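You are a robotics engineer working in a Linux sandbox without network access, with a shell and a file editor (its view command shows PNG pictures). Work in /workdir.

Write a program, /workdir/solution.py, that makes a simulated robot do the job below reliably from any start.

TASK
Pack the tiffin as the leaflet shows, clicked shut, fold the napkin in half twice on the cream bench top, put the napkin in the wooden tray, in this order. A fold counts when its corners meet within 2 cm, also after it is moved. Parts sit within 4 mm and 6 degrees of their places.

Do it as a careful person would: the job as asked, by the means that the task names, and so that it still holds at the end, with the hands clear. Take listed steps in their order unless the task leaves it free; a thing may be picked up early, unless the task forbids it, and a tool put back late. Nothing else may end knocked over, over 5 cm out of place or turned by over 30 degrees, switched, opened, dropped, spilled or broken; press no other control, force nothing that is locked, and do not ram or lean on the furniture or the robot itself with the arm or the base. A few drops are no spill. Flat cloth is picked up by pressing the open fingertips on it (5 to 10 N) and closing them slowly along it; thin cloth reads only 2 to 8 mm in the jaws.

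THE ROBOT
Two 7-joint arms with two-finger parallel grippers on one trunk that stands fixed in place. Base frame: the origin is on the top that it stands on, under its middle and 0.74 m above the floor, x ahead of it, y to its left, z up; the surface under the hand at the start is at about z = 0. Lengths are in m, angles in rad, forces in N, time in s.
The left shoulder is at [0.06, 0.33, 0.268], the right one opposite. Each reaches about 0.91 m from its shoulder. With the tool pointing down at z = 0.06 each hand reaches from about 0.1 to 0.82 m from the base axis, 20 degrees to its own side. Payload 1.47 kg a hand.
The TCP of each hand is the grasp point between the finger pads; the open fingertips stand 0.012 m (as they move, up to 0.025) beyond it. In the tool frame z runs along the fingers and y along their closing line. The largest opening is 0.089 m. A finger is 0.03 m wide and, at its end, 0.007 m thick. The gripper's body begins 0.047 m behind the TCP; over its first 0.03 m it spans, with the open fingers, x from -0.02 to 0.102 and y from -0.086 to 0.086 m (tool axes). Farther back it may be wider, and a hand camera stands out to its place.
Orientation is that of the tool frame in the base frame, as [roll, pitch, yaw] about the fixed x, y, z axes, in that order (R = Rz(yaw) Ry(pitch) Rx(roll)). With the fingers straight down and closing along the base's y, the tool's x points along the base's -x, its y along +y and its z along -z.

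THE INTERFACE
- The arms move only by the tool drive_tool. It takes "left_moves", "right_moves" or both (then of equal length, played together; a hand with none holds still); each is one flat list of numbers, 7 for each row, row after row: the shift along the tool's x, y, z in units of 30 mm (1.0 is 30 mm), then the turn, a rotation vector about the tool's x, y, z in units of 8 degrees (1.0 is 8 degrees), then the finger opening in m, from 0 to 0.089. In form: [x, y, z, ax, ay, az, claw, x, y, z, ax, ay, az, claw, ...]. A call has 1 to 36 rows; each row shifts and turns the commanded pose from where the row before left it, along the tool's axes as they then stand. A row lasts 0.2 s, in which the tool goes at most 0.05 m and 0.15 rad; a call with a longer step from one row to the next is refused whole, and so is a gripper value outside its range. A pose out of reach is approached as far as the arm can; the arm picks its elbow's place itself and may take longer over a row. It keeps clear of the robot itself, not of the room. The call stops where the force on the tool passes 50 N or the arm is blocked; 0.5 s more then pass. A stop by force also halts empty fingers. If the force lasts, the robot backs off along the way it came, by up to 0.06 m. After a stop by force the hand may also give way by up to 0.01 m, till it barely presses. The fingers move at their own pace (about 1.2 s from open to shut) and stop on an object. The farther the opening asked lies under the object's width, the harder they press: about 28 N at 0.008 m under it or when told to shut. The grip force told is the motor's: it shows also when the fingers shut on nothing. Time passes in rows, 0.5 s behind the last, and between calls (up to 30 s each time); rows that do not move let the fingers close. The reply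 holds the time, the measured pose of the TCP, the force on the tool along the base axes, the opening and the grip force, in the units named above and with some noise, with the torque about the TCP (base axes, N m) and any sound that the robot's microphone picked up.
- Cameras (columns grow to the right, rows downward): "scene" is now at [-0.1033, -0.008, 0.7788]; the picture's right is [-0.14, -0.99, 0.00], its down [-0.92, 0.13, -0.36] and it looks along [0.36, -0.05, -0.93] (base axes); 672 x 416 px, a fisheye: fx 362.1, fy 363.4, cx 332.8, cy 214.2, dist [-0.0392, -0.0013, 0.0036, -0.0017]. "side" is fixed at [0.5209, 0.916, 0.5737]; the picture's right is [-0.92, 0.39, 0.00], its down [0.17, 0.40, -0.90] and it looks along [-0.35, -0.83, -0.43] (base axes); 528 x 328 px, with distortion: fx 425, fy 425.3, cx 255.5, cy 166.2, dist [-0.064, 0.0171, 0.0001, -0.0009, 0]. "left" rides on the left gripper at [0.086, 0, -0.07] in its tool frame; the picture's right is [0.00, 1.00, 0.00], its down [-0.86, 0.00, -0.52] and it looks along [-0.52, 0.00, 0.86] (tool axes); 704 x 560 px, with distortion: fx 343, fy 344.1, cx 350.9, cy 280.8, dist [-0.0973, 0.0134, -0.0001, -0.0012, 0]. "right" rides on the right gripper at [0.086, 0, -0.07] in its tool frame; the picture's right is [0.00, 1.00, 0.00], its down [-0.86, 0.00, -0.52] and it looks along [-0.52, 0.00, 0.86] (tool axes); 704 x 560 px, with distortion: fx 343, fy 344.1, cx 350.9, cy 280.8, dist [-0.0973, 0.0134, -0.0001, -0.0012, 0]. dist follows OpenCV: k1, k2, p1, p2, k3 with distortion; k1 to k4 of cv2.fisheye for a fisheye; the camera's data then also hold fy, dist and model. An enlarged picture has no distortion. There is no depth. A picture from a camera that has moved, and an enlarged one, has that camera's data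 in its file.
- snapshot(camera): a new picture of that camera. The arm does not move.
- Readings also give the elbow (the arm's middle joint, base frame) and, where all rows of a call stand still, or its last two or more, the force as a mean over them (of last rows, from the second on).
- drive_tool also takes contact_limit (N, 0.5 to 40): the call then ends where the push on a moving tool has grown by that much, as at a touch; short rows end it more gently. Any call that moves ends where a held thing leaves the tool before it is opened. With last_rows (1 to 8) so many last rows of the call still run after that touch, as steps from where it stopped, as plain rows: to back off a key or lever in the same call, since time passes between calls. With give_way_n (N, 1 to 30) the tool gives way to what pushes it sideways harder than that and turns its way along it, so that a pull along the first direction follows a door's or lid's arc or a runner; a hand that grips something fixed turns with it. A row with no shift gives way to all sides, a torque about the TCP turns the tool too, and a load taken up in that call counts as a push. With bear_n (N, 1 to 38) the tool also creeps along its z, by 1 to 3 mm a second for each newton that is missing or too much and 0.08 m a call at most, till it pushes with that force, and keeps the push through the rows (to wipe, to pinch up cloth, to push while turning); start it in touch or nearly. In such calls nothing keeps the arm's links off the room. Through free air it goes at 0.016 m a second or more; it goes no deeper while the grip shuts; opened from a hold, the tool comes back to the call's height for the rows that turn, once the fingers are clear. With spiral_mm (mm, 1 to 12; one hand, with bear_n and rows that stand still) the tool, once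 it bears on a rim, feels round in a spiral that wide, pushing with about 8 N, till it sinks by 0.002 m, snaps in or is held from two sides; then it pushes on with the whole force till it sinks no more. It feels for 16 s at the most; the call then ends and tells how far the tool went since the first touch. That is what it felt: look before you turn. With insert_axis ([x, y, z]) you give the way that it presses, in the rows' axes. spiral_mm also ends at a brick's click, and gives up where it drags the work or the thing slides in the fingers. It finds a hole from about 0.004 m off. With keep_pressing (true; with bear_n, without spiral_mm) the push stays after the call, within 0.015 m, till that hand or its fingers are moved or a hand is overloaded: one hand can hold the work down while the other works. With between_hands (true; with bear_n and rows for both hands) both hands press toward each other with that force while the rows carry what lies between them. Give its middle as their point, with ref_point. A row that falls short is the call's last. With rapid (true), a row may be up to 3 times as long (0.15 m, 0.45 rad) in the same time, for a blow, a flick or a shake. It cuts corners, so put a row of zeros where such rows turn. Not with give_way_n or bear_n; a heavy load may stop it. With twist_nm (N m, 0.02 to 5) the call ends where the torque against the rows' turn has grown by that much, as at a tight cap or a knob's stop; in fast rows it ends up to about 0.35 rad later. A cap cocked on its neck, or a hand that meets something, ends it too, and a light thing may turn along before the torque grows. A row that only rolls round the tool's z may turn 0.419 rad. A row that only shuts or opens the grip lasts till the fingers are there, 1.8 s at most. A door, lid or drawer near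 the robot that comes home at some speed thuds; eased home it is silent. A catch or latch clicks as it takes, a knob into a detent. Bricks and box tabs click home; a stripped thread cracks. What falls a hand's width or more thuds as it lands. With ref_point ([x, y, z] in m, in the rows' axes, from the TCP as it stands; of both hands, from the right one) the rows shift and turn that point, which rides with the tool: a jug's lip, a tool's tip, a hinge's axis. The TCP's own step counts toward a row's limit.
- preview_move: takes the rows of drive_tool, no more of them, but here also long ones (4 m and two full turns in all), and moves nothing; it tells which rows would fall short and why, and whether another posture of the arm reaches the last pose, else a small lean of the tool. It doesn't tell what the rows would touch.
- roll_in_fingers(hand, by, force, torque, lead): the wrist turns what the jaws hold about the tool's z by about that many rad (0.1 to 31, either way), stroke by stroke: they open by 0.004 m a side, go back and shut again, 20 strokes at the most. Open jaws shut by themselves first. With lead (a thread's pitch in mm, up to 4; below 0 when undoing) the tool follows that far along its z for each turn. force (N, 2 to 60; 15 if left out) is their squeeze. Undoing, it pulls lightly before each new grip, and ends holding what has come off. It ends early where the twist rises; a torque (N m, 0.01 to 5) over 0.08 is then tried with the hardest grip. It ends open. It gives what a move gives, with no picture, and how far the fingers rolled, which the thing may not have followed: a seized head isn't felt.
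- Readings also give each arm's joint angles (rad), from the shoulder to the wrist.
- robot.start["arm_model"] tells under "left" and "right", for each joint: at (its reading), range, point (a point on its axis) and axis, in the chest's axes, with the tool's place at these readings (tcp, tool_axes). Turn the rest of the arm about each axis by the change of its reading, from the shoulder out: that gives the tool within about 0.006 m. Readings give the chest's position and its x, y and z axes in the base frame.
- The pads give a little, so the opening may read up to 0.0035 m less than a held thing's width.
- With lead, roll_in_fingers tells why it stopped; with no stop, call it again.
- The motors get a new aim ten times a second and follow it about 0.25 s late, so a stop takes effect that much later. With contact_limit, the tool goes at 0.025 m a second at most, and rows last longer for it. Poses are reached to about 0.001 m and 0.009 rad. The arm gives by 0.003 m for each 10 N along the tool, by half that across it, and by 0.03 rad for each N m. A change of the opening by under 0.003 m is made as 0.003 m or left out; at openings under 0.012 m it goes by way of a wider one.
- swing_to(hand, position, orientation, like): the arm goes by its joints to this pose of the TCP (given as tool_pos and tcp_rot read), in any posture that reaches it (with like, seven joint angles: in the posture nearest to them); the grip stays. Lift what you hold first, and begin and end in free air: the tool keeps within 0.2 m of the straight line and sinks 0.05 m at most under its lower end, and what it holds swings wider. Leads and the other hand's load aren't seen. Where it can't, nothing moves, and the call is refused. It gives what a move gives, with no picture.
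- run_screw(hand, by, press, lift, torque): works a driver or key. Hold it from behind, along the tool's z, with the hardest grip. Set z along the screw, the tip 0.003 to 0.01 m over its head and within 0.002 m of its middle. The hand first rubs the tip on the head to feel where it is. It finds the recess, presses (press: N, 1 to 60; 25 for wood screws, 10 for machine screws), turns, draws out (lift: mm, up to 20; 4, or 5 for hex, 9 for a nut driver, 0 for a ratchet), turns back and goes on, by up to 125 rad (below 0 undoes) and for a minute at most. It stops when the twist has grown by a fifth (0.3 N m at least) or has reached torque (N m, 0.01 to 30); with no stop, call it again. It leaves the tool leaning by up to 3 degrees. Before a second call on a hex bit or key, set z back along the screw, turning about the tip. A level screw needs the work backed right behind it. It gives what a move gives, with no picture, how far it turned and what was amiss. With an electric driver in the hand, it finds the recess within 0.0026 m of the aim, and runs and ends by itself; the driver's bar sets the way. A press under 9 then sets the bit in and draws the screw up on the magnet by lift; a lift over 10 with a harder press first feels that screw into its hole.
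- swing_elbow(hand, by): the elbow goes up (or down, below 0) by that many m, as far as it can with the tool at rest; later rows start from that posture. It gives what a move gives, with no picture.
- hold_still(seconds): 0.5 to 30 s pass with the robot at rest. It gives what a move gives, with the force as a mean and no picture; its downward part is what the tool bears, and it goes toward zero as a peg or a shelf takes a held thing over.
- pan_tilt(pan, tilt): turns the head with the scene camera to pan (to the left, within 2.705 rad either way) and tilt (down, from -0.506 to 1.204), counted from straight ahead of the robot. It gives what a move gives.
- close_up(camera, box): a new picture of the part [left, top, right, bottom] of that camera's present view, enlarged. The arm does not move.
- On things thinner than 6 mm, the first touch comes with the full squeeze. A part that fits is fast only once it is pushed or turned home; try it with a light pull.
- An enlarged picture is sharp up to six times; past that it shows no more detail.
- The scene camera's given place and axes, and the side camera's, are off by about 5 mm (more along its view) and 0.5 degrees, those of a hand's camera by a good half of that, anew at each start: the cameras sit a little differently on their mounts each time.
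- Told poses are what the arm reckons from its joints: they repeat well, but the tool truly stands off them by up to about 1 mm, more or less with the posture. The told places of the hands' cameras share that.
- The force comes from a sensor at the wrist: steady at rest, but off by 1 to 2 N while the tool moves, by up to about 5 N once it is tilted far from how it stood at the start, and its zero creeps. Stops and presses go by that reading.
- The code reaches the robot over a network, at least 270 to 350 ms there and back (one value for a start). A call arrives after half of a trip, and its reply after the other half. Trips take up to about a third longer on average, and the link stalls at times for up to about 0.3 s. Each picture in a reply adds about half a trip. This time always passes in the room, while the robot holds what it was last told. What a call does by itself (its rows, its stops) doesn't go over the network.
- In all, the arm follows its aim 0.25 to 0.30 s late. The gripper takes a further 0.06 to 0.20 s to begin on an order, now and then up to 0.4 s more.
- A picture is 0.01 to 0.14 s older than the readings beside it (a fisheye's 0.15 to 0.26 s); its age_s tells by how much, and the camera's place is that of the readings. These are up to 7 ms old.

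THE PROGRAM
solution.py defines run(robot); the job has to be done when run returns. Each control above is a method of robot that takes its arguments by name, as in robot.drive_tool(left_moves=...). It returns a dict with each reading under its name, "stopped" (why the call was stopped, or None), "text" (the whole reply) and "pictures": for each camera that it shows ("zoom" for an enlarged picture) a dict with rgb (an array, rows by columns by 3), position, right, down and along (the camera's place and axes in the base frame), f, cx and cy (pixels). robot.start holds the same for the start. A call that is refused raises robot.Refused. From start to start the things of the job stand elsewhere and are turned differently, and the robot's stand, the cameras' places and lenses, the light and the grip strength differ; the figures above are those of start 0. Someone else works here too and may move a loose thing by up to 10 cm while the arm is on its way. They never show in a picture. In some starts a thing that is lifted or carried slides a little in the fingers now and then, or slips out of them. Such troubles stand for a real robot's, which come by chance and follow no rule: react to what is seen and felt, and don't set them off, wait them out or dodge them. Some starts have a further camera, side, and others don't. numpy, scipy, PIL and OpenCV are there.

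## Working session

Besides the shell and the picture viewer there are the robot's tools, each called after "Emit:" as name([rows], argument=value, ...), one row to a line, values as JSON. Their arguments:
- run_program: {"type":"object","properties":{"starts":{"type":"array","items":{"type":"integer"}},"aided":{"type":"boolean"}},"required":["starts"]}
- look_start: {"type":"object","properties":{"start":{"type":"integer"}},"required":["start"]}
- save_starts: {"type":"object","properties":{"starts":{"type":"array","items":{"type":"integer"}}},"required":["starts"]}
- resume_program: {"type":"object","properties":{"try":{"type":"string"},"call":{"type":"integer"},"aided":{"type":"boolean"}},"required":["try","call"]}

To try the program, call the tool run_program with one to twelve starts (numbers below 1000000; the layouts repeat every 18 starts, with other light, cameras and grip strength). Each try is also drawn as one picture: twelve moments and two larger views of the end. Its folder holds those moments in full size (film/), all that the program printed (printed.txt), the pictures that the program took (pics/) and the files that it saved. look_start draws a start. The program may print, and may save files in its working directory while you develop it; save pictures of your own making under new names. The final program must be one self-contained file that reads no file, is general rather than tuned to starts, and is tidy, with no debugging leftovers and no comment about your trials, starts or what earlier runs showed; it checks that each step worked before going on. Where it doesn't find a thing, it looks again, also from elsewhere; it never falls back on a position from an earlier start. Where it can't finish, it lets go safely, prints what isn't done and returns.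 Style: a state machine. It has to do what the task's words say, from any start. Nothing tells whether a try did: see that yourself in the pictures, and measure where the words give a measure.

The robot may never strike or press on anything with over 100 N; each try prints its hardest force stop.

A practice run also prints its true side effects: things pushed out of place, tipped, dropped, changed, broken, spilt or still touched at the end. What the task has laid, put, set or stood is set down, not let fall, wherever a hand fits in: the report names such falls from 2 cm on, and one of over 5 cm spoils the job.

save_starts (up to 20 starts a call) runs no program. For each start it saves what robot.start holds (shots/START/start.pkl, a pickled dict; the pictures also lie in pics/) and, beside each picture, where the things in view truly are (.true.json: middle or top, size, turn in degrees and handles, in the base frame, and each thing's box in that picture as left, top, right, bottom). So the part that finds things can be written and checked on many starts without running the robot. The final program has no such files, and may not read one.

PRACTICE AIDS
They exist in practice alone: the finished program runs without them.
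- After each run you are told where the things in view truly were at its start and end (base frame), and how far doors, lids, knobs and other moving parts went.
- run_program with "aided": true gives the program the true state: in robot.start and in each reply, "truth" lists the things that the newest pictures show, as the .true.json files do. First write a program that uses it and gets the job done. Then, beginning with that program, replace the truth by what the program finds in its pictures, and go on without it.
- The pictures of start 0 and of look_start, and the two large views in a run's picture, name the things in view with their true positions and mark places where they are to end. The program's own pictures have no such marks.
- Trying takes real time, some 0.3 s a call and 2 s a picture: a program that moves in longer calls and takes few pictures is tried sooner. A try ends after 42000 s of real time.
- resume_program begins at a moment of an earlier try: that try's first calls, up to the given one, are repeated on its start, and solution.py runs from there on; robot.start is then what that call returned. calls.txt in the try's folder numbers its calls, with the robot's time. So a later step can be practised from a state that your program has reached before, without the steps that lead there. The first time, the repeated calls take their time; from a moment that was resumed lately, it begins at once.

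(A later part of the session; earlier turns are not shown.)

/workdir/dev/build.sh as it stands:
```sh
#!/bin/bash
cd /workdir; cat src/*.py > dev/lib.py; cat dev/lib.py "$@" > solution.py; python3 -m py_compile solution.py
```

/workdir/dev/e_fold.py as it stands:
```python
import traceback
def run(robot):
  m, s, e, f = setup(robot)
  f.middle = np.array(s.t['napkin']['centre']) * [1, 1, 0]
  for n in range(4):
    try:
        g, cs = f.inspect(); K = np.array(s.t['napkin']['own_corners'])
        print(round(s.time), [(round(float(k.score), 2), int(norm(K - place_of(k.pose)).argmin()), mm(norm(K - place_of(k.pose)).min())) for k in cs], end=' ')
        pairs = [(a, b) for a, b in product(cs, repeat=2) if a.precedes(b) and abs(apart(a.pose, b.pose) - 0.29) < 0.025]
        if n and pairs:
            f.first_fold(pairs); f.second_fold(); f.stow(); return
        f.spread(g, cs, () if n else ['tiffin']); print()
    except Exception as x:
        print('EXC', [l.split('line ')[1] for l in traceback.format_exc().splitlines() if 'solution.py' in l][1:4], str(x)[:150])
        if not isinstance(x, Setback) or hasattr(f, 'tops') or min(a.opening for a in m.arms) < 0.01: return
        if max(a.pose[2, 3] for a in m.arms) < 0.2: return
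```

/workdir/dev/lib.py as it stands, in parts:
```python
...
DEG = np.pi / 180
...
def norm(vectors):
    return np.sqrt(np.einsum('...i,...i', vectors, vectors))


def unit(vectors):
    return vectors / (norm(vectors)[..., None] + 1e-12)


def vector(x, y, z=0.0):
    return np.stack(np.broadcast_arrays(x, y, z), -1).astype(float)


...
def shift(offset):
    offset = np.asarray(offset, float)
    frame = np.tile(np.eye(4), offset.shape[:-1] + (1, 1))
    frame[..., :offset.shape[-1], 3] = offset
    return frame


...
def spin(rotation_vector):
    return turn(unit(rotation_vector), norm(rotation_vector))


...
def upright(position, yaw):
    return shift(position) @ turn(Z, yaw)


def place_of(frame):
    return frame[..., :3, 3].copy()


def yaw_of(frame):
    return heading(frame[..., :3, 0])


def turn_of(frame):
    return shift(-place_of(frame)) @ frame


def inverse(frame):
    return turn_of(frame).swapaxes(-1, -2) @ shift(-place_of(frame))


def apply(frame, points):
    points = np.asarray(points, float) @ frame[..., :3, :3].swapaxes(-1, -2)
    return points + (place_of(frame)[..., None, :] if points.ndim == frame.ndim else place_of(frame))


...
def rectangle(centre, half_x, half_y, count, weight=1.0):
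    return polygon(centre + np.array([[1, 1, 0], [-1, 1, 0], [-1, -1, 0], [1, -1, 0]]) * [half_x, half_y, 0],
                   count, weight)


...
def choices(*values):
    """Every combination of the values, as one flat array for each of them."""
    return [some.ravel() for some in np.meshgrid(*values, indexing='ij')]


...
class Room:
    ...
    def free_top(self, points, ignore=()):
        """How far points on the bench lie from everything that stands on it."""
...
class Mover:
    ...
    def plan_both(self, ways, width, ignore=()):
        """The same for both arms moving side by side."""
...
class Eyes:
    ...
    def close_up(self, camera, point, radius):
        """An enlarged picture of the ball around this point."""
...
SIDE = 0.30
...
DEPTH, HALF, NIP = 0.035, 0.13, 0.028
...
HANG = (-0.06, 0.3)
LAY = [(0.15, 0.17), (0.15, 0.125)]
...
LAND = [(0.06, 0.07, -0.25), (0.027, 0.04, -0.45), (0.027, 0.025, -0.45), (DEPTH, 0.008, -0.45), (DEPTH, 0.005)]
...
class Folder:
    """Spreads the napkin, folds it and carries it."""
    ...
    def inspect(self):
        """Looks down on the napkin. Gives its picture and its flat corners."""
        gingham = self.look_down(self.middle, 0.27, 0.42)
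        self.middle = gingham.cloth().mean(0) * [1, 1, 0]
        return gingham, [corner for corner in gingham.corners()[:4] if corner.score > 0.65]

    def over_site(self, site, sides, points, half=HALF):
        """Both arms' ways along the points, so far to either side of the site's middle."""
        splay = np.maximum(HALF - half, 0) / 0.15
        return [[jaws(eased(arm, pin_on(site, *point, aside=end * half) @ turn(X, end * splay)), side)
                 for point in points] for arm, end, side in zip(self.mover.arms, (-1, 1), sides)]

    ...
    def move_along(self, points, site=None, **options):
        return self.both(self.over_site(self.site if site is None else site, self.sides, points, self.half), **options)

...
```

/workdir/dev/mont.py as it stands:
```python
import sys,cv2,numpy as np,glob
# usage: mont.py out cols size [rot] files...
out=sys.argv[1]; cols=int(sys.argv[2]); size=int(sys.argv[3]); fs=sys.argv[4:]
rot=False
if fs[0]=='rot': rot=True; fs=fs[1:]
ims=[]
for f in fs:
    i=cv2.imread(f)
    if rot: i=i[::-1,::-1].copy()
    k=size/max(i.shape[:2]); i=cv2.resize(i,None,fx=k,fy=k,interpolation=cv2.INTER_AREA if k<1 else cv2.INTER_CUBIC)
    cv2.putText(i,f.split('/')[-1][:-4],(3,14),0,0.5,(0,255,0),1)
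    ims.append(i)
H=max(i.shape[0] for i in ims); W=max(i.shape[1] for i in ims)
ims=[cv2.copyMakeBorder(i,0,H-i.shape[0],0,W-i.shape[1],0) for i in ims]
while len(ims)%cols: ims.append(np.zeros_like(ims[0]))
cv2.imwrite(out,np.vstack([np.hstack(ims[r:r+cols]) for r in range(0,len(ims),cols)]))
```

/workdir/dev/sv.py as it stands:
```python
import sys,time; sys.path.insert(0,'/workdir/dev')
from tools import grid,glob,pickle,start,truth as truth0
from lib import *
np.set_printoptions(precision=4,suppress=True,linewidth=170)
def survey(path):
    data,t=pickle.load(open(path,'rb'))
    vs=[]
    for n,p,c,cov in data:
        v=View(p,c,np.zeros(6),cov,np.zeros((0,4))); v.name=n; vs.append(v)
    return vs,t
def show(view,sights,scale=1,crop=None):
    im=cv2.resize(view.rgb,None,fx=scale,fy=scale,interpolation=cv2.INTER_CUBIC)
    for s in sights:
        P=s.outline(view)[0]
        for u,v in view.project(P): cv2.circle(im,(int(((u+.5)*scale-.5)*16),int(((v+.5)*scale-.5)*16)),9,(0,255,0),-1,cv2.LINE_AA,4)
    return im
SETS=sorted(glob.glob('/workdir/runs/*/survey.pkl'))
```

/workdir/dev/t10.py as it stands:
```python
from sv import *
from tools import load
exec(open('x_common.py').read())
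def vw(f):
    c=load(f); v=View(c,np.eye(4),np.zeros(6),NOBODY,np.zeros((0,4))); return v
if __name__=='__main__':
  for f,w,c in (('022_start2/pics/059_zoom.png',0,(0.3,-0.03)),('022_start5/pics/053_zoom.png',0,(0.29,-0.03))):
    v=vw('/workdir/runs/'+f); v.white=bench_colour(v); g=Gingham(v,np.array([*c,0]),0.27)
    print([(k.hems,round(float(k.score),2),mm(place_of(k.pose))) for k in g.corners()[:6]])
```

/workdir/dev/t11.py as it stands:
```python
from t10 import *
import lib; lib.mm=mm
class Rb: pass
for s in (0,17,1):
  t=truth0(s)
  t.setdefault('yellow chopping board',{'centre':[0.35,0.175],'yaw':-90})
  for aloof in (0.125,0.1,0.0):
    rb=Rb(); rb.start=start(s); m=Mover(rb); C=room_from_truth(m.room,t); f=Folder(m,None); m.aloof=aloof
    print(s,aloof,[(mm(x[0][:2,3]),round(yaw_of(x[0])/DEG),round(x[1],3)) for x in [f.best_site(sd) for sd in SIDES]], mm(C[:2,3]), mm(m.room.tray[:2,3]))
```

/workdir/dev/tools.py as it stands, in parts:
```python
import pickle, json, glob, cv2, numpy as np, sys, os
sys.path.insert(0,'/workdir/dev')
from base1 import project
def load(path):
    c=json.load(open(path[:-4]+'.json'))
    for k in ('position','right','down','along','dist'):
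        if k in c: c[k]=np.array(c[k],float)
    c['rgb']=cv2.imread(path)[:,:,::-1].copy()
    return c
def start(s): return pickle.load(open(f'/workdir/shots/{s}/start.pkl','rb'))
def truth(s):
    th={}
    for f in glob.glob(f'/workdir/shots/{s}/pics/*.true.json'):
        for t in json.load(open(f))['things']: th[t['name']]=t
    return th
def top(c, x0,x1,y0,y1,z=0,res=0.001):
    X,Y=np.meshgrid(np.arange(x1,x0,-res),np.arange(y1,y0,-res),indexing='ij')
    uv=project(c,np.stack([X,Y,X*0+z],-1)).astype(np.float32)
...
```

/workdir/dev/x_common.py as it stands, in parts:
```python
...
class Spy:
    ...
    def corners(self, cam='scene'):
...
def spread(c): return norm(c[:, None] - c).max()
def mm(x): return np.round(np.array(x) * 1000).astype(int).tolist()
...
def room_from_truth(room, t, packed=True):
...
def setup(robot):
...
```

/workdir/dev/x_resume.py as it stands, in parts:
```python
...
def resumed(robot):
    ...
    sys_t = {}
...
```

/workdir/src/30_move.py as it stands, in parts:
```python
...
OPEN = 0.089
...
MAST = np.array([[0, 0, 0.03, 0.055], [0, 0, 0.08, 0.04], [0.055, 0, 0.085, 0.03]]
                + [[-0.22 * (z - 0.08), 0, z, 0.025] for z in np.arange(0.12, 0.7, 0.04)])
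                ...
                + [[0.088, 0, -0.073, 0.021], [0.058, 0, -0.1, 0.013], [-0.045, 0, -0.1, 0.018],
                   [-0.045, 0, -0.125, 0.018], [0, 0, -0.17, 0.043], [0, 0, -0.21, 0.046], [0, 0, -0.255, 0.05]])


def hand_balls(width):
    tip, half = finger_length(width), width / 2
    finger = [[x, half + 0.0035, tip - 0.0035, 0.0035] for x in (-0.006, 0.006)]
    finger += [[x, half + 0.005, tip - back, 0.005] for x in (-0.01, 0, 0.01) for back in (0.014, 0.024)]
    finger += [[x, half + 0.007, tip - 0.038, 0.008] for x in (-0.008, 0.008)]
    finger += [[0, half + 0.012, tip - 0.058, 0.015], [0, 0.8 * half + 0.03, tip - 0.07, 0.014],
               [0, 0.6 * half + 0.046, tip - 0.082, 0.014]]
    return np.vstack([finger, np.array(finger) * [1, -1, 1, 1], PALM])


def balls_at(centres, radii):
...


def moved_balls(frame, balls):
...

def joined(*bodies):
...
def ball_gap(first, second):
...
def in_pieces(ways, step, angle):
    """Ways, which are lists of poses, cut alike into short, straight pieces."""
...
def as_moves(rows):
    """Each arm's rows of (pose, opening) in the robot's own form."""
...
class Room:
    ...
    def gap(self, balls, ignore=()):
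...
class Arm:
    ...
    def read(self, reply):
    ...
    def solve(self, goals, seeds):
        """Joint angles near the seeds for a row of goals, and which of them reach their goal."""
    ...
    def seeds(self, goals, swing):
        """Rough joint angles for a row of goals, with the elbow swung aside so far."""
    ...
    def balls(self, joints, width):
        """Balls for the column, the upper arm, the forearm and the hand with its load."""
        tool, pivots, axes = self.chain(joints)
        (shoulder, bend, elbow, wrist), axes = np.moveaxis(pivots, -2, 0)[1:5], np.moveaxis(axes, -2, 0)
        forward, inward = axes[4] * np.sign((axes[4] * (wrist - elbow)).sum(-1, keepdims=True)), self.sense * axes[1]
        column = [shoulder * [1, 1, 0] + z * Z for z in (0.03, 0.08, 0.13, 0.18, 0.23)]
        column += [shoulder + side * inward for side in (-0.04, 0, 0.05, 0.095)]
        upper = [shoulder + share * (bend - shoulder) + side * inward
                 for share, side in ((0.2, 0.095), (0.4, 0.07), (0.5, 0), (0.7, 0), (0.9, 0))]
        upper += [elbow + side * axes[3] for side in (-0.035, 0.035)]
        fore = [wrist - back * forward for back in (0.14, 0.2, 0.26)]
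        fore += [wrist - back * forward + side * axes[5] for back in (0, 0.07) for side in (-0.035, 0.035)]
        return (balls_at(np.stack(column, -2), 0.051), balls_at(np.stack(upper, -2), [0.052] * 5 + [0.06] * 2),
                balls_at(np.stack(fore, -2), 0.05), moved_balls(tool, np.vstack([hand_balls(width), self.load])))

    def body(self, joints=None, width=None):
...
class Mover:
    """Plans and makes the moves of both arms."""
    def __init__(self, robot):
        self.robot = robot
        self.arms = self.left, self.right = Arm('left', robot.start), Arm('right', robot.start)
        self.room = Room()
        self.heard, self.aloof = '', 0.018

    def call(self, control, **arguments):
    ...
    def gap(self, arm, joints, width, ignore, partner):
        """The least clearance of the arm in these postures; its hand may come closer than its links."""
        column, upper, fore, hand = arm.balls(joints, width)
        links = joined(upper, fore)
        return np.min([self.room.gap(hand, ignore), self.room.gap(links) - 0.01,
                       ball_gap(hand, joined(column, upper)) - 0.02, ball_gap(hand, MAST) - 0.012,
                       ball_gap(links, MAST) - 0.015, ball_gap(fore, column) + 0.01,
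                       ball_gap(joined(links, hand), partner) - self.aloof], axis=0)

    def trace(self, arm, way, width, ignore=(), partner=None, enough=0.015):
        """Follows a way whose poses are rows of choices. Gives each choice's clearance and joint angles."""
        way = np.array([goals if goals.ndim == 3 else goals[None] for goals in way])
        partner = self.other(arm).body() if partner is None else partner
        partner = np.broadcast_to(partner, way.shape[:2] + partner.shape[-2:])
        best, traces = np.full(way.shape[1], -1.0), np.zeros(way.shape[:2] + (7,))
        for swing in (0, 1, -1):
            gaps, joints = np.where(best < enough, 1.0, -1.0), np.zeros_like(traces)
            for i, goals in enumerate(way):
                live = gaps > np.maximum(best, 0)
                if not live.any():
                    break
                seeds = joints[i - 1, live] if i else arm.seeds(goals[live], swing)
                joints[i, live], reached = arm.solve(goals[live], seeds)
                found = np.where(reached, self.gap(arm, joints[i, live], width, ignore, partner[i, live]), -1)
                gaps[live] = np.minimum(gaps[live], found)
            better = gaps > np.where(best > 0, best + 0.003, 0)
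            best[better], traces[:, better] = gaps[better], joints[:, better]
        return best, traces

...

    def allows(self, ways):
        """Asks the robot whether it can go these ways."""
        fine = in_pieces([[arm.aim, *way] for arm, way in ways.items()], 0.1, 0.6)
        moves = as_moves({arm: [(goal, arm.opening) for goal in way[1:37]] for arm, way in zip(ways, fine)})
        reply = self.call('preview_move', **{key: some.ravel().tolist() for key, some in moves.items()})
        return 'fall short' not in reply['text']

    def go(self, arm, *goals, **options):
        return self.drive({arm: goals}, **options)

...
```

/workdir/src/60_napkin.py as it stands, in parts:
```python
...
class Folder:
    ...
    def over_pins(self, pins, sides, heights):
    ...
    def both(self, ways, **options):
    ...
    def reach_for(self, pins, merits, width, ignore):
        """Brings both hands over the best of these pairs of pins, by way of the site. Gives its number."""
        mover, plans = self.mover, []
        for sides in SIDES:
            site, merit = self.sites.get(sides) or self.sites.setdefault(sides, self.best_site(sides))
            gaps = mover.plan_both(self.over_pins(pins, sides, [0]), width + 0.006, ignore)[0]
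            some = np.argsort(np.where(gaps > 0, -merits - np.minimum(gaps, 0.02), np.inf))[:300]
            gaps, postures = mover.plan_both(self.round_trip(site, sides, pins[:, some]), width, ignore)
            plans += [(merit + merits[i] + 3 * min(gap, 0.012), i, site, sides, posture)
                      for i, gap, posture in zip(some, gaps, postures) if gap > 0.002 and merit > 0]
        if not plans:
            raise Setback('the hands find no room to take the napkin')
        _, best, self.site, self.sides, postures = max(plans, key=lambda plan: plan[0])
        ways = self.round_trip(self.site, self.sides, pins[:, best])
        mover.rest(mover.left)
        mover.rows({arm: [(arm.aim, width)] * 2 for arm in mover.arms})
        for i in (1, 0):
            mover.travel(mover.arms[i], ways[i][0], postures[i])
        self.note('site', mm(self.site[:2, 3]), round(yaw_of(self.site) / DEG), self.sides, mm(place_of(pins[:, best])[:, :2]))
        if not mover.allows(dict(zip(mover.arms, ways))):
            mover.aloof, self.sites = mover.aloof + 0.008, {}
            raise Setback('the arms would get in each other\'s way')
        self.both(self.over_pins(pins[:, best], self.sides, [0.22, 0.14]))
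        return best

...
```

```bash
cd /workdir && cat > dev/e_tuck.py <<'EOF'
def run(robot):
  m, s, e, f = resumed(robot)
  try:
    f.site, f.sides, f.half = upright((0.275, 0.127), -90 * DEG), (-1, -1), 0.12
    def show(tag):
        c = apply(inverse(f.site), s.corners('side')); print(tag, str(mm(c)).replace(' ', ''))
        robot.close_up(camera='scene', box=[220, 90, 440, 310])
    show('lifted')
    f.move_along([HANG], step=0.03); show('hang')
    f.half = 0.132
    f.move_along([HANG], step=0.003); show('taut')
    for k in (0.25, 0.5, 0.75, 1):
        f.move_along([tuple(np.array(HANG) * (1 - k) + k * np.array(LAY[0]))], step=0.015); show(k)
    m.call('snapshot', camera='left'); m.call('snapshot', camera='right')
  except Exception: traceback.print_exc()
EOF
dev/build.sh dev/x_common.py dev/x_resume.py dev/e_tuck.py
```

```text
(no output)
```

Emit:
resume_program(try="runs/040_start17", call=72, aided=true)

```text
start 17: the program ran to its end; ended at 217 s after 22 calls; force stops 0; side effects: napkin is still touched; picture: runs/041_start17/film.png
truly, at the start (base frame, m): tiffin carrier middle [0.309, 0.25, 0.077], turned -102.0 degrees; yellow tin middle [0.417, 0.585, 0.029], turned -90.0 degrees; green tin middle [0.417, 0.465, 0.029], turned -90.0 degrees; red tin middle [0.307, 0.613, 0.029], turned 103.0 degrees; pickle pot middle [0.21, 0.622, 0.022], turned -90.0 degrees; steel cover middle [0.307, 0.505, 0.022], turned -91.0 degrees; tiffin spoon middle [0.159, 0.62, 0.066], turned -90.0 degrees; salt pot middle [0.206, 0.509, 0.027], turned -4.0 degrees; pickle lid middle [0.295, 0.403, 0.016], turned 152.0 degrees; carrying handle middle [0.098, 0.454, 0.012], turned -44.0 degrees; salt lid middle [0.21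, 0.427, 0.016], turned 90.0 degrees; napkin middle [0.306, 0.07, 0.015], its own corners [[0.288, 0.019, 0.001], [0.206, 0.072, 0.03], [0.262, 0.203, 0.031], [0.458, 0.036, 0.003]], 39% lying open; cream bench top top [0.282, 0.175, 0.0], turned 90.0 degrees; napkin tray top [0.264, -0.183, 0.005], turned -85.0 degrees; leaflet middle [0.555, 0.062, 0.133], turned -91.0 degrees; wooden tray middle [0.264, -0.183, 0.011], turned -85.0 degrees
truly, at the end (base frame, m): tiffin carrier middle [0.309, 0.25, 0.077], turned -102.0 degrees; yellow tin middle [0.417, 0.585, 0.029], turned -90.0 degrees; green tin middle [0.417, 0.465, 0.029], turned -90.0 degrees; red tin middle [0.307, 0.613, 0.029], turned 103.0 degrees; pickle pot middle [0.21, 0.622, 0.022], turned -90.0 degrees; steel cover middle [0.307, 0.505, 0.022], turned -91.0 degrees; tiffin spoon middle [0.159, 0.62, 0.066], turned -90.0 degrees; salt pot middle [0.206, 0.509, 0.027], turned -4.0 degrees; pickle lid middle [0.295, 0.403, 0.016], turned 152.0 degrees; carrying handle middle [0.098, 0.454, 0.012], turned -44.0 degrees; salt lid middle [0.21, 0.427, 0.016], turned 90.0 degrees; napkin middle [0.272, 0.003, 0.081], its own corners [[0.427, -0.018, 0.137], [0.12, -0.018, 0.134], [0.119, 0.052, 0.001], [0.418, 0.045, 0.001]], 33% lying open; cream bench top top [0.282, 0.175, 0.0], turned 90.0 degrees; napkin tray top [0.264, -0.183, 0.005], turned -85.0 degrees; leaflet middle [0.562, 0.062, 0.133], turned -91.0 degrees; wooden tray middle [0.264, -0.183, 0.011], turned -85.0 degrees
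lifted [[47,148,188],[55,-159,187],[100,-156,1],[81,135,1]]
hang [[-68,145,273],[-63,-144,267],[-47,-156,66],[-67,142,63]]
taut [[-60,153,274],[-59,-155,266],[-46,-156,63],[-59,144,65]]
0.25 [[-8,153,239],[-8,-155,232],[8,-155,30],[-2,144,32]]
0.5 [[43,152,205],[44,-155,199],[54,-155,1],[51,143,2]]
0.75 [[93,152,170],[94,-155,166],[54,-156,1],[69,141,1]]
1 [[145,152,137],[145,-155,134],[75,-156,1],[82,143,1]]
```

```bash
cd /workdir && python3 dev/mont.py v/a.png 4 380 runs/041*/pics/*zoom.png runs/041*/pics/*{left,right}.png; ls runs/041*/pics/*.png | wc -l
```

```text
16
```

View /workdir/v/a.png

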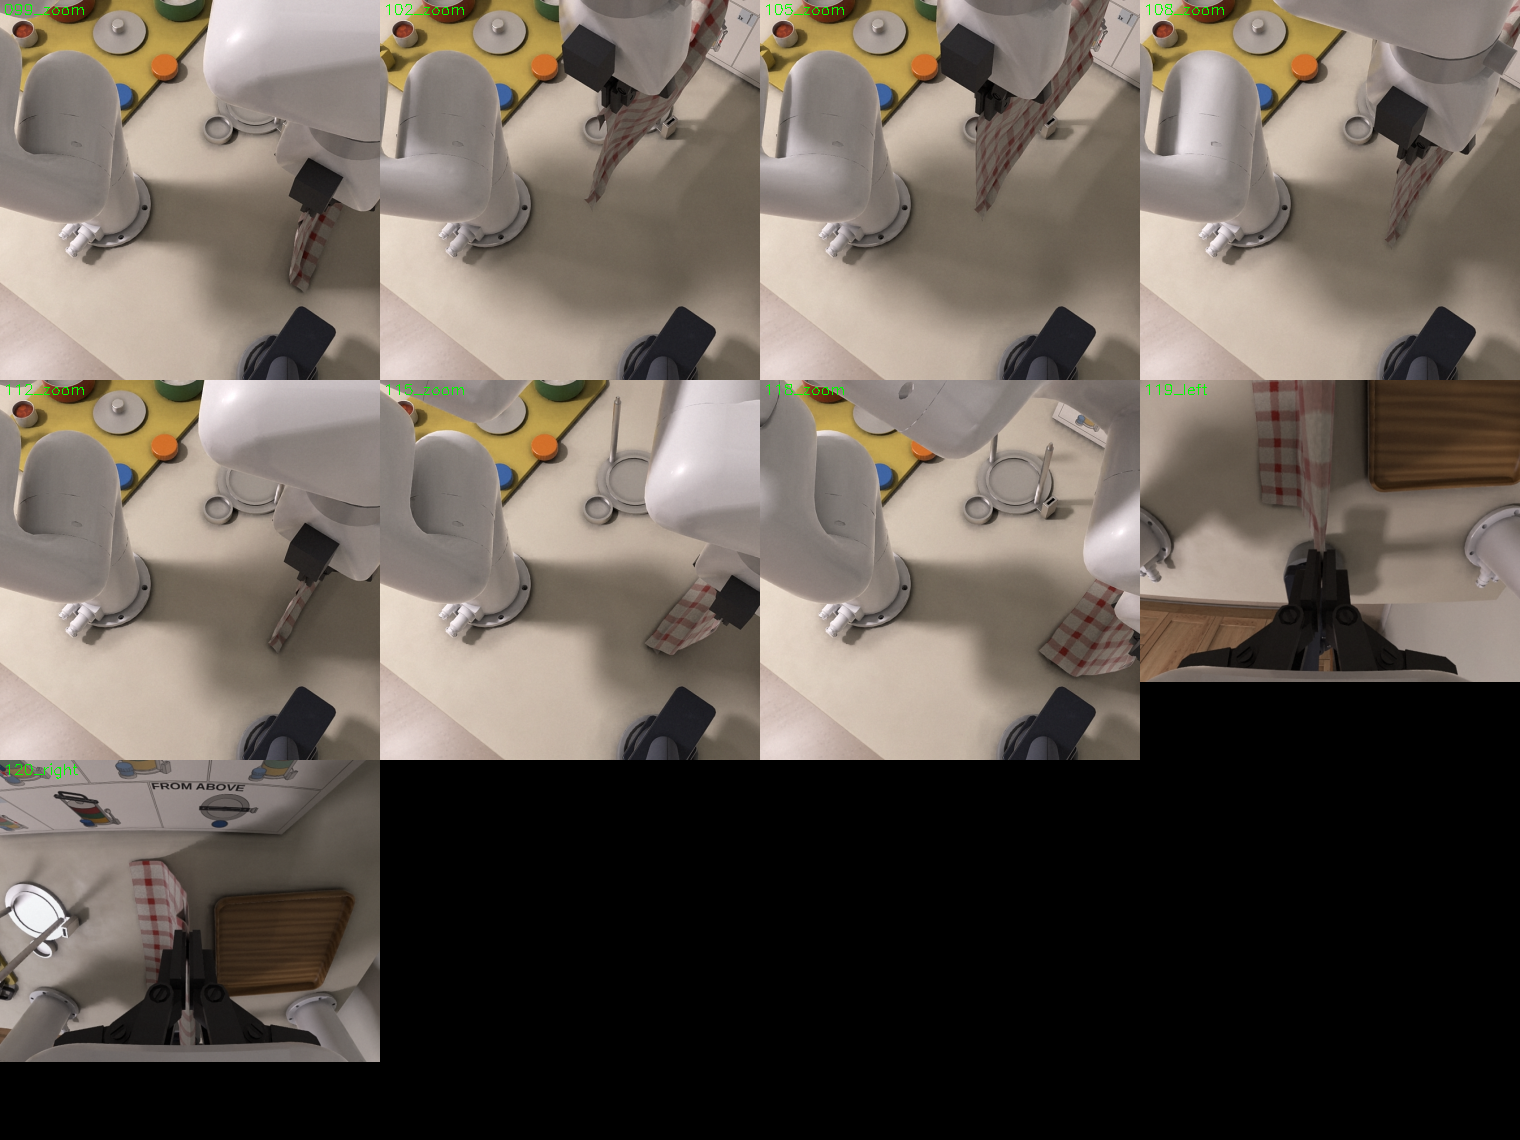

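```bash
cd /workdir && cat > dev/e_prev2.py <<'EOF'
import pickle, traceback
def run(robot):
    m, s, e, f = setup(robot); out = []
    def allows(ways):
        fine = in_pieces([[arm.aim, *way] for arm, way in ways.items()], 0.1, 0.6)
        moves = as_moves({arm: [(goal, arm.opening) for goal in way[1:37]] for arm, way in zip(ways, fine)})
        r = m.call('preview_move', **{key: some.ravel().tolist() for key, some in moves.items()})
        print(len(fine[0]), r['text'][:420]); out.append((fine, [a.joints for a in m.arms], r['text'])); pickle.dump(out, open('prev.pkl', 'wb'))
        return False
    m.allows = allows; f.note = lambda *a: None
    f.middle = np.array(s.t['napkin']['centre']) * [1, 1, 0]
    try:
        g, cs = f.inspect(); f.spread(g, cs, ['tiffin'])
    except Setback: pass
EOF
dev/build.sh dev/x_common.py dev/e_prev2.py
```

```text
(no output)
```

Emit:
run_program(starts=[0,1], aided=true)

```text
start 0: the program ran to its end; ended at 33 s after 9 calls; force stops 0; side effects: none; picture: runs/042_start0/film.png
truly, at the start (base frame, m): tiffin carrier middle [0.337, -0.1, 0.077], turned -47.0 degrees; yellow tin middle [0.459, 0.267, 0.029], turned -85.0 degrees; green tin middle [0.467, 0.115, 0.029], turned -90.0 degrees; red tin middle [0.35, 0.235, 0.029], turned -90.0 degrees; pickle pot middle [0.26, 0.272, 0.022], turned -90.0 degrees; steel cover middle [0.35, 0.115, 0.022], turned -90.0 degrees; tiffin spoon middle [0.209, 0.27, 0.066], turned -90.0 degrees; salt pot middle [0.26, 0.208, 0.027], turned -90.0 degrees; pickle lid middle [0.26, 0.145, 0.016], turned 90.0 degrees; carrying handle middle [0.113, 0.155, 0.007], turned -118.0 degrees; salt lid middle [0.26, 0.077, 0.016], turned 90.0 degrees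; napkin middle [0.356, -0.279, 0.014], its own corners [[0.338, -0.331, 0.001], [0.257, -0.278, 0.03], [0.316, -0.133, 0.001], [0.498, -0.3, 0.0]], 40% lying open; cream bench top top [0.332, -0.175, 0.0], turned 90.0 degrees; napkin tray top [0.311, -0.555, 0.005], turned -101.0 degrees; leaflet middle [0.589, -0.278, 0.133], turned -95.0 degrees; yellow chopping board middle [0.352, 0.175, 0.023], turned -90.0 degrees
truly, at the end (base frame, m): tiffin carrier middle [0.337, -0.1, 0.077], turned -47.0 degrees; yellow tin middle [0.459, 0.267, 0.029], turned -85.0 degrees; green tin middle [0.467, 0.115, 0.029], turned -90.0 degrees; red tin middle [0.35, 0.235, 0.029], turned -90.0 degrees; pickle pot middle [0.26, 0.272, 0.022], turned -90.0 degrees; steel cover middle [0.35, 0.115, 0.022], turned -90.0 degrees; tiffin spoon middle [0.209, 0.27, 0.066], turned -90.0 degrees; salt pot middle [0.26, 0.208, 0.027], turned -90.0 degrees; pickle lid middle [0.26, 0.145, 0.016], turned 90.0 degrees; carrying handle middle [0.113, 0.155, 0.007], turned -118.0 degrees; salt lid middle [0.26, 0.077, 0.016], turned 90.0 degrees; napkin middle [0.356, -0.279, 0.014], its own corners [[0.338, -0.331, 0.001], [0.257, -0.278, 0.03], [0.316, -0.133, 0.001], [0.498, -0.3, 0.0]], 40% lying open; cream bench top top [0.332, -0.175, 0.0], turned 90.0 degrees; napkin tray top [0.311, -0.555, 0.005], turned -101.0 degrees; leaflet middle [0.589, -0.278, 0.133], turned -95.0 degrees
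19 every row is in reach

start 1: the program ran to its end; ended at 36 s after 10 calls; force stops 0; side effects: none; picture: runs/042_start1/film.png
truly, at the start (base frame, m): tiffin carrier middle [0.271, 0.029, 0.077], turned -91.0 degrees; yellow tin middle [0.462, 0.327, 0.029], turned -92.0 degrees; green tin middle [0.457, 0.207, 0.029], turned -92.0 degrees; red tin middle [0.345, 0.332, 0.029], turned -92.0 degrees; pickle pot middle [0.257, 0.372, 0.022], turned -92.0 degrees; steel cover middle [0.336, 0.185, 0.022], turned 90.0 degrees; tiffin spoon middle [0.206, 0.372, 0.066], turned -92.0 degrees; salt pot middle [0.254, 0.308, 0.027], turned -92.0 degrees; pickle lid middle [0.251, 0.245, 0.016], turned 88.0 degrees; carrying handle middle [0.156, 0.197, 0.014], turned 128.0 degrees; salt lid middle [0.249, 0.177, 0.016], turned 88.0 degrees; napkin middle [0.356, -0.18, 0.014], its own corners [[0.338, -0.231, 0.001], [0.256, -0.178, 0.03], [0.315, -0.033, 0.001], [0.505, -0.216, 0.003]], 41% lying open; cream bench top top [0.332, -0.075, 0.0], turned 90.0 degrees; napkin tray top [0.317, -0.454, 0.005], turned -84.0 degrees; leaflet middle [0.603, -0.175, 0.133], turned -87.0 degrees; yellow chopping board middle [0.345, 0.272, 0.023], turned -92.0 degrees
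truly, at the end (base frame, m): tiffin carrier middle [0.271, 0.029, 0.077], turned -91.0 degrees; yellow tin middle [0.462, 0.327, 0.029], turned -92.0 degrees; green tin middle [0.457, 0.207, 0.029], turned -92.0 degrees; red tin middle [0.345, 0.332, 0.029], turned -92.0 degrees; pickle pot middle [0.257, 0.372, 0.022], turned -92.0 degrees; steel cover middle [0.336, 0.185, 0.022], turned 90.0 degrees; tiffin spoon middle [0.206, 0.372, 0.066], turned -92.0 degrees; salt pot middle [0.254, 0.308, 0.027], turned -92.0 degrees; pickle lid middle [0.251, 0.245, 0.016], turned 88.0 degrees; carrying handle middle [0.156, 0.197, 0.014], turned 128.0 degrees; salt lid middle [0.249, 0.177, 0.016], turned 88.0 degrees; napkin middle [0.356, -0.18, 0.014], its own corners [[0.338, -0.231, 0.001], [0.256, -0.178, 0.03], [0.315, -0.033, 0.001], [0.505, -0.216, 0.003]], 41% lying open; cream bench top top [0.332, -0.075, 0.0], turned 90.0 degrees; napkin tray top [0.317, -0.454, 0.005], turned -84.0 degrees; leaflet middle [0.603, -0.175, 0.133], turned -87.0 degrees
20 left hand would fall short: row 16, 17 (row 16: the arm would meet the other arm; short by 0.005 m and 0.017 rad; another posture of the arm reaches the last pose)
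```

```bash
cd /workdir/dev && cat > t13.py <<'EOF'
from t10 import *
import pickle,re
class Rb: pass
for s in (0,1):
  rb=Rb(); rb.start=start(s); m=Mover(rb)
  fine,js,text=pickle.load(open(f'/workdir/runs/042_start{s}/prev.pkl','rb'))[0]
  j0=[j.copy() for j in js]; js=[j[None] for j in js]
  for n in range(1,len(fine[0])):
    for i in (0,1):
        for g in in_pieces([fine[i][n-1:n+1]],0.02,0.1)[0]: js[i],ok=m.arms[i].solve(g[None],js[i])
    L=m.left.balls(js[0][0],0.036); R=m.right.balls(js[1][0],0.036); R0=m.right.balls(j0[1],0.036); LO=m.left.balls(js[0][0],OPEN)
    if n>11: print(s,n,mm(place_of(fine[0][n])),'hand vs col/up/fore/hand',mm([ball_gap(L[3],r) for r in R]),'open',mm([ball_gap(LO[3],r) for r in R]),'links',mm(ball_gap(joined(L[1],L[2]),joined(*R))),'vs start',mm([ball_gap(L[3],r) for r in R0]),mm(ball_gap(joined(L[1],L[2]),joined(*R0))))
EOF
python3 t13.py
```

```text
0 12 [159, -152, 324] hand vs col/up/fore/hand [128, 138, 60, 95] open [111, 132, 60, 95] links 107 vs start [129, 129, 58, 96] 105
0 13 [159, -219, 280] hand vs col/up/fore/hand [62, 80, 75, 99] open [45, 80, 75, 99] links 125 vs start [63, 71, 55, 99] 91
0 14 [159, -286, 236] hand vs col/up/fore/hand [0, 41, 90, 104] open [0, 41, 90, 104] links 141 vs start [4, 37, 78, 127] 99
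0 15 [158, -353, 192] hand vs col/up/fore/hand [-50, 50, 105, 110] open [-50, 50, 105, 110] links 82 vs start [-50, 51, 114, 136] 88
0 16 [159, -355, 147] hand vs col/up/fore/hand [-49, 79, 93, 106] open [-49, 79, 93, 106] links 58 vs start [-49, 60, 142, 142] 63
0 17 [159, -302, 89] hand vs col/up/fore/hand [-23, 71, 67, 97] open [-23, 71, 67, 97] links 63 vs start [-23, 78, 177, 142] 62
0 18 [160, -250, 30] hand vs col/up/fore/hand [12, 63, 62, 91] open [12, 63, 62, 91] links 45 vs start [12, 101, 225, 156] 61
1 12 [176, -69, 324] hand vs col/up/fore/hand [162, 110, 88, 74] open [157, 110, 88, 74] links 106 vs start [162, 128, 65, 78] 88
1 13 [145, -69, 325] hand vs col/up/fore/hand [153, 137, 36, 91] open [137, 131, 36, 91] links 76 vs start [152, 136, 36, 91] 76
1 14 [144, -135, 280] hand vs col/up/fore/hand [96, 99, 52, 94] open [84, 96, 52, 94] links 98 vs start [100, 96, 45, 118] 74
1 15 [144, -201, 236] hand vs col/up/fore/hand [55, 59, 73, 99] open [48, 59, 73, 99] links 123 vs start [61, 57, 74, 161] 98
1 16 [143, -267, 192] hand vs col/up/fore/hand [3, 29, 99, 107] open [3, 29, 99, 107] links 87 vs start [20, 34, 119, 179] 91
1 17 [144, -269, 148] hand vs col/up/fore/hand [4, 41, 89, 103] open [4, 41, 89, 103] links 66 vs start [20, 49, 146, 187] 74
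1 18 [144, -217, 89] hand vs col/up/fore/hand [44, 51, 67, 95] open [35, 51, 67, 95] links 72 vs start [46, 63, 182, 190] 81
1 19 [145, -164, 30] hand vs col/up/fore/hand [60, 56, 59, 91] open [60, 56, 59, 91] links 67 vs start [62, 74, 228, 206] 81
```

```bash
cd /workdir/dev && cat > t14.py <<'EOF'
from t10 import *
import pickle
for s in (0,1):
  fine,js,text=pickle.load(open(f'/workdir/runs/042_start{s}/prev.pkl','rb'))[0]
  print(repr(text[:300])); print(np.round(fine[0][15][:3],2).tolist(), np.round(js,2).tolist())
EOF
python3 t14.py; cat ../runs/042_start0/calls.txt | tr '\n' ';'; cat ../runs/042_start0/printed.txt
```

```text
'every row is in reach'
[[-1.0, 0.02, 0.07, 0.16], [-0.02, 0.88, -0.47, -0.35], [-0.07, -0.47, -0.88, 0.19]] [[1.27, -0.07, 0.09, 1.87, 0.01, 1.2, -1.78], [1.08, -0.32, -0.54, 2.04, -0.16, 1.38, -2.54]]
'left hand would fall short: row 16, 17 (row 16: the arm would meet the other arm; short by 0.005 m and 0.017 rad; another posture of the arm reaches the last pose)'
[[1.0, -0.01, 0.04, 0.14], [0.01, -0.95, -0.32, -0.2], [0.04, 0.32, -0.95, 0.24]] [[1.29, -0.25, 0.06, 2.02, 0.02, 1.36, 1.35], [0.58, -0.16, 0.07, 1.93, 0.01, 1.37, 0.63]]
1 4.0 s swing_to;2 6.3 s swing_to;3 6.7 s close_up;4 22.7 s drive_tool;5 24.7 s swing_to;6 27.6 s swing_to;7 30.4 s swing_to;8 32.5 s drive_tool;9 32.8 s preview_move;19 every row is in reach
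```

```bash
cd /workdir && python3 - <<'EOF'
p='src/30_move.py'; s=open(p).read()
s=s.replace('''"""Balls for the column, the upper arm, the forearm and the hand with its load."""''','''"""Balls for the column, the upper arm, the forearm, the hand with its load, and the open knuckles."""''')
s=s.replace("""balls_at(np.stack(fore, -2), 0.05), moved_balls(tool, np.vstack([hand_balls(width), self.load])))""","""balls_at(np.stack(fore, -2), 0.05), moved_balls(tool, KNUCKLES),
                moved_balls(tool, np.vstack([hand_balls(width), self.load])))""")
s=s.replace("the forearm, the hand with its load, and the open knuckles.","the forearm, the open knuckles, and the hand with its load.")
s=s.replace("""

def hand_balls(width):""","""KNUCKLES = np.array([[0, y, -0.06, 0.016] for y in (-0.072, 0.072)])


def hand_balls(width):""",1).replace("""[0, 0, -0.255, 0.05]])KNUCKLES""","""[0, 0, -0.255, 0.05]])
KNUCKLES""")
old=s[s.index("        column, upper, fore, hand = arm.balls(joints, width)"):s.index("    def trace(self")]
new='''        column, upper, fore, knuckles, hand = arm.balls(joints, width)
        links, wide = joined(upper, fore), joined(knuckles, hand)
        return np.min([self.room.gap(hand, ignore), self.room.gap(links) - 0.01,
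                       ball_gap(wide, joined(column, upper)) - 0.02, ball_gap(wide, MAST) - 0.012,
                       ball_gap(links, MAST) - 0.015, ball_gap(fore, column) + 0.01,
                       ball_gap(joined(column, links, wide), partner) - self.aloof], axis=0)

'''
s=s.replace(old,new)
old=s[s.index("    def allows(self"):s.index("    def go(self")]
s=s.replace(old,'')
s=s.replace("'', 0.018","'', 0.02")
open(p,'w').write(s)
p='src/60_napkin.py'; s=open(p).read()
old=s[s.index("        if not mover.allows("):s.index("        self.both(self.over_pins(pins[:, best], self.sides, [0.22, 0.14]))")]
s=s.replace(old,'')
open(p,'w').write(s)
p='dev/x_common.py'; s=open(p).read()
s=s.replace("column, upper, fore, hand = arm.balls","column, upper, fore, _, hand = arm.balls")
open(p,'w').write(s)
EOF
grep -n -B2 -A3 "^KNUCKLES" src/30_move.py; dev/build.sh dev/x_common.py dev/e_fold.py; cd dev; sed -i "s/t.setdefault('yellow chopping board',{'centre':\[0.35,0.175\],'yaw':-90})/t.setdefault('yellow chopping board',{'centre':[0.35,t['cream bench top']['top'][1]+0.35],'yaw':-90})/; s/for s in (0,17,1):/for s in map(int,sys.argv[1:]):/; s/(0.125,0.1,0.0)/(0.02,)/" t11.py; (python3 t11.py 0 1 2 4 & python3 t11.py 6 17 10 12; wait) | sed 's/np.float64//g'
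```

```text
17-                + [[0.088, 0, -0.073, 0.021], [0.058, 0, -0.1, 0.013], [-0.045, 0, -0.1, 0.018],
18-                   [-0.045, 0, -0.125, 0.018], [0, 0, -0.17, 0.043], [0, 0, -0.21, 0.046], [0, 0, -0.255, 0.05]])
19:KNUCKLES = np.array([[0, y, -0.06, 0.016] for y in (-0.072, 0.072)])
20-
21-
22-def hand_balls(width):
6 0.02 [([305, -301], -100, (-1.0)), ([305, -301], -100, (-1.0)), ([305, -301], -100, (-1.0))] [310, -97] [260, -611]
17 0.02 [([275, 127], -90, (0.047)), ([200, 127], -160, (-1.0)), ([200, 127], -160, (-1.0))] [333, 256] [264, -183]
10 0.02 [([290, -73], -120, (0.053)), ([335, -88], -110, (0.045)), ([335, -88], -110, (0.045))] [350, 37] [308, -428]
12 0.02 [([305, -92], -130, (0.058)), ([350, -92], -120, (0.048)), ([335, -92], -110, (0.048))] [371, 22] [326, -447]
0 0.02 [([305, -245], -90, (-1.0)), ([305, -245], -90, (-1.0)), ([305, -245], -90, (-1.0))] [346, -77] [311, -555]
1 0.02 [([290, -84], -120, (0.056)), ([335, -114], -120, (0.044)), ([335, -99], -110, (0.045))] [293, 40] [317, -454]
2 0.02 [([305, 83], -90, (0.053)), ([335, 53], -90, (0.036)), ([335, 83], -120, (0.019))] [330, 206] [319, -227]
4 0.02 [([290, -84], -120, (0.053)), ([320, -99], -120, (0.04)), ([320, -99], -120, (0.04))] [304, 16] [312, -454]
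```

```bash
cd /workdir/dev && cat > t15.py <<'EOF'
from t10 import *
import lib; lib.mm=mm
class Rb: pass
def eased2(k):
  def eased(arm, pin):
    point = place_of(pin)
    outward = (point - arm.shoulder) * [1, 1, 0]; beside = (point - arm.shoulder * [1, -1, 1]) * [1, 1, 0]
    lean = (np.clip(3 * (norm(outward) - 0.45), 0, 0.5)[..., None] * -unit(outward) + np.clip(4 * (0.22 - norm(beside)), 0, k)[..., None] * unit(beside))
    return shift(point) @ spin(np.cross(Z, lean) * np.clip(point[..., 2:] / 0.1 - 0.25, 0, 1)) @ turn_of(pin)
  return eased
for s in map(int,sys.argv[1:]):
  t=truth0(s); t.setdefault('yellow chopping board',{'centre':[0.35,t['cream bench top']['top'][1]+0.35],'yaw':-90})
  rb=Rb(); rb.start=start(s); m=Mover(rb); C=room_from_truth(m.room,t); f=Folder(m,None)
  outline = np.vstack([rectangle(0.075 * X, half, SIDE / 2, 7)[:, :3] for half in (0.08, 0.025)])
  x, y, yaw = choices(np.arange(0.24, 0.48, 0.01), m.room.tray[1, 3] + np.arange(0.15, 0.5, 0.01), np.arange(-180, -30, 10) * DEG)
  sites = upright(vector(x, y), yaw); room = m.room.free_top(apply(sites, outline)).min(1); sites, room = sites[room > 0], room[room > 0]
  print(s, len(sites), 'leaflet', mm(m.room.leaflet[:2,3]))
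  for k in (0, 0.3):
    lib.eased = eased2(k)
    for sides in ((-1,-1),(1,1),(1,-1),(-1,1)):
      gaps = m.plan_both(f.over_site(sites, sides, [HANG, *LAY, (0.16, 0.03), LAY[1], *LAND[1::2], (DEPTH - 0.015, 0)]), NIP)[0]
      me = np.where(gaps > 0, np.minimum(gaps, 0.02) + np.minimum(room, 0.02), -1); i = me.argmax()
      print('  ', k, sides, (gaps > 0).sum(), mm(sites[i][:2, 3]), round(yaw_of(sites[i]) / DEG), 'gap', mm(gaps[i]), 'room', mm(room[i]))
EOF
(python3 t15.py 0 > /tmp/a0 & python3 t15.py 6 > /tmp/a6; wait); cat /tmp/a0 /tmp/a6
```

```text
0 667 leaflet [493, -270]
   0 (-1, -1) 0 [240, -205] -150 gap -1000 room 1
   0 (1, 1) 0 [240, -205] -150 gap -1000 room 1
   0 (1, -1) 0 [240, -205] -150 gap -1000 room 1
   0 (-1, 1) 0 [240, -205] -150 gap -1000 room 1
   0.3 (-1, -1) 0 [240, -205] -150 gap -1000 room 1
   0.3 (1, 1) 0 [240, -205] -150 gap -1000 room 1
   0.3 (1, -1) 0 [240, -205] -150 gap -1000 room 1
   0.3 (-1, 1) 0 [240, -205] -150 gap -1000 room 1
6 1026 leaflet [481, -260]
   0 (-1, -1) 0 [240, -291] -60 gap -1000 room 3
   0 (1, 1) 0 [240, -291] -60 gap -1000 room 3
   0 (1, -1) 0 [240, -291] -60 gap -1000 room 3
   0 (-1, 1) 0 [240, -291] -60 gap -1000 room 3
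   0.3 (-1, -1) 0 [240, -291] -60 gap -1000 room 3
   0.3 (1, 1) 0 [240, -291] -60 gap -1000 room 3
   0.3 (1, -1) 0 [240, -291] -60 gap -1000 room 3
   0.3 (-1, 1) 0 [240, -291] -60 gap -1000 room 3
```

```bash
cd /workdir/dev && cat > t16.py <<'EOF'
from t15 import *
EOF
cat > t16.py <<'EOF'
import sys; args=sys.argv[1:]; sys.argv=sys.argv[:1]
exec(open('t15.py').read())
s=int(args[0])
t=truth0(s); t.setdefault('yellow chopping board',{'centre':[0.35,t['cream bench top']['top'][1]+0.35],'yaw':-90})
rb=Rb(); rb.start=start(s); m=Mover(rb); C=room_from_truth(m.room,t); f=Folder(m,None); lib.eased=eased2(0.3)
print(m.room.tubes['tiffin'].__repr__().replace('np.float64',''))
outline = np.vstack([rectangle(0.075 * X, half, SIDE / 2, 7)[:, :3] for half in (0.08, 0.025)])
def terms(arm,j,partner):
    column, upper, fore, kn, hand = arm.balls(j, NIP); links=joined(upper,fore); wide=joined(kn,hand)
    d=dict(hand=m.room.gap(hand),links=m.room.gap(links)-0.01,own=ball_gap(wide,joined(column,upper))-0.02,mast=ball_gap(wide,MAST)-0.012,lmast=ball_gap(links,MAST)-0.015,fore=ball_gap(fore,column)+0.01,
      hp=ball_gap(wide,partner)-0.02,lp=ball_gap(links,partner)-0.02)
    k=min(d,key=d.get); return f'{k}{mm(d[k])}'
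for x,y,yaw in eval(args[1]):
  site=upright((x,y),yaw*DEG); print(x,y,yaw,'room',mm(m.room.free_top(apply(site,outline)).min()))
  for sides in ((-1,-1),(-1,1),(1,1)):
    pts=[HANG,*LAY,(0.16,0.03),*LAND[1::2],(DEPTH-0.015,0)]; W=f.over_site(site,sides,pts); out=[]
    for gl,gr in zip(*W):
        (jl,okl),(jr,okr)=[a.solve(g[None],a.seeds(g[None],0)) for a,g in zip(m.arms,(gl,gr))]
        out.append((terms(m.left,jl[0],m.right.body(jr[0],NIP)) if okl[0] else 'IK')+'/'+(terms(m.right,jr[0],m.left.body(jl[0],NIP)) if okr[0] else 'IK'))
    print('  ',sides,*out)
EOF
python3 t16.py 0 "[(0.32,-0.23,-90),(0.335,-0.24,-100),(0.335,-0.2,-110),(0.38,-0.24,-130)]"; python3 t16.py 6 "[(0.32,-0.24,-90),(0.34,-0.22,-110),(0.38,-0.25,-130),(0.42,-0.32,-180)]"
```

```text
[((0.3455877994749343), (-0.07695114536081417), -1, 0.06, 0.185), ((0.2881765338978294), (-0.1304880166257203), -1, 0.023, 0.045), ((0.3963284774635842), (-0.13136386076128045), -1, 0.015, 0.125)]
0.32 -0.23 -90 room 11
   (-1, -1) hp27/lp27 hp-10/lp-10 lp-5/lp-5 IK/lp-67 lp-51/lp-51 IK/lp-63 lp-9/lp-6
   (-1, 1) hp27/hp27 hp-10/IK lp-15/IK IK/IK lp-52/lp-52 IK/lp-64 lp-9/lp-6
   (1, 1) hp27/lp27 hp-29/IK hp-29/IK IK/IK lp-52/lp-52 IK/lp-64 lp-9/lp-6
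0.335 -0.24 -100 room 9
   (-1, -1) hp42/lp42 hp8/lp9 lp-17/lp-17 lp-84/lp-84 lp-60/lp-60 lp-75/lp-75 lp0/hand-9
   (-1, 1) hp33/hp33 lp-14/IK lp-39/IK lp-72/IK lp-90/IK lp-95/IK lp0/lp1
   (1, 1) hp42/lp42 hp-57/IK lp-39/IK lp-72/IK lp-90/IK lp-95/IK lp0/lp1
0.335 -0.2 -110 room 16
   (-1, -1) hp31/lp31 hp-17/lp15 hp-5/lp10 lp-74/lp-74 lp-51/lp-51 lp-59/lp-48 hand33/hand2
   (-1, 1) hp25/hp25 hp-16/lp15 hp-5/lp10 lp-72/IK lp-59/IK lp-94/IK hp22/hp22
   (1, 1) hp31/lp31 hp-54/lp-5 hp-20/lp10 lp-72/IK lp-59/IK lp-94/IK hand33/hand25
0.38 -0.24 -130 room -3
   (-1, -1) hp84/hp84 hp-17/lp15 hp-8/lp27 lp-60/lp-60 lp-24/lp-24 lp-39/lp-26 hand-7/hand-6
   (-1, 1) hp39/hp39 hp-17/lp15 hp-8/lp27 lp-60/lp-60 lp-30/IK lp-60/IK hand-7/hand2
   (1, 1) hp85/lp85 IK/lp18 hp-8/lp40 lp-61/lp-61 lp-30/IK lp-60/IK hand-7/hand2
[((0.3097100295643414), (-0.09726698741569853), -1, 0.06, 0.185), ((0.3808551908467184), (-0.06409145386905363), -1, 0.023, 0.045), ((0.2782672308908334), (-0.02983768806017177), -1, 0.015, 0.125)]
0.32 -0.24 -90 room 5
   (-1, -1) hp31/lp31 hp-12/lp-12 lp-7/lp-7 IK/lp-71 lp-55/lp-55 IK/lp-47 lp-16/lp-12
   (-1, 1) hp27/hp27 hp-12/IK lp-13/IK IK/IK lp-56/lp-56 IK/lp-48 lp-17/lp-14
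   (1, 1) hp31/lp31 hp-27/IK hp-27/IK IK/IK lp-56/lp-56 IK/lp-48 lp-17/lp-14
0.34 -0.22 -110 room 1
   (-1, -1) hp41/lp41 hp-19/lp8 hp-11/lp-4 lp-75/lp-75 lp-59/lp-59 lp-65/lp-65 hand18/hand-12
   (-1, 1) hp29/hp29 hp-8/IK hp-1/IK lp-71/IK lp-74/IK lp-89/IK hand18/hand9
   (1, 1) hp41/lp41 hp-54/IK hp-23/IK lp-71/IK lp-74/IK lp-89/IK hand18/hand9
0.38 -0.25 -130 room -11
   (-1, -1) hp87/hp87 hp-14/lp17 hp-6/lp19 lp-68/lp-68 lp-32/lp-32 lp-47/lp-32 hand-31/hand-11
   (-1, 1) hp42/hp42 hp-14/lp17 hp-6/lp19 lp-68/lp-68 lp-40/IK lp-66/IK hand-31/hand-6
   (1, 1) hp90/lp90 IK/lp19 hp-6/lp37 lp-68/lp-68 lp-40/IK lp-66/IK hand-31/hand-6
0.42 -0.32 -180 room 13
   (-1, -1) hp115/hp115 hand15/lp61 hand2/lp80 hand-10/IK hand-34/fore35 hand-29/hand24 hand23/hand33
   (-1, 1) hp71/hp71 hand15/hp58 hand2/hp58 hand-10/IK hand-34/hp28 hand-29/hp22 hp22/hp22
   (1, 1) hp125/hp125 hand15/lp61 hand-15/lp80 hand-31/IK hand-43/fore35 hand-48/hand24 hand9/hand33
```

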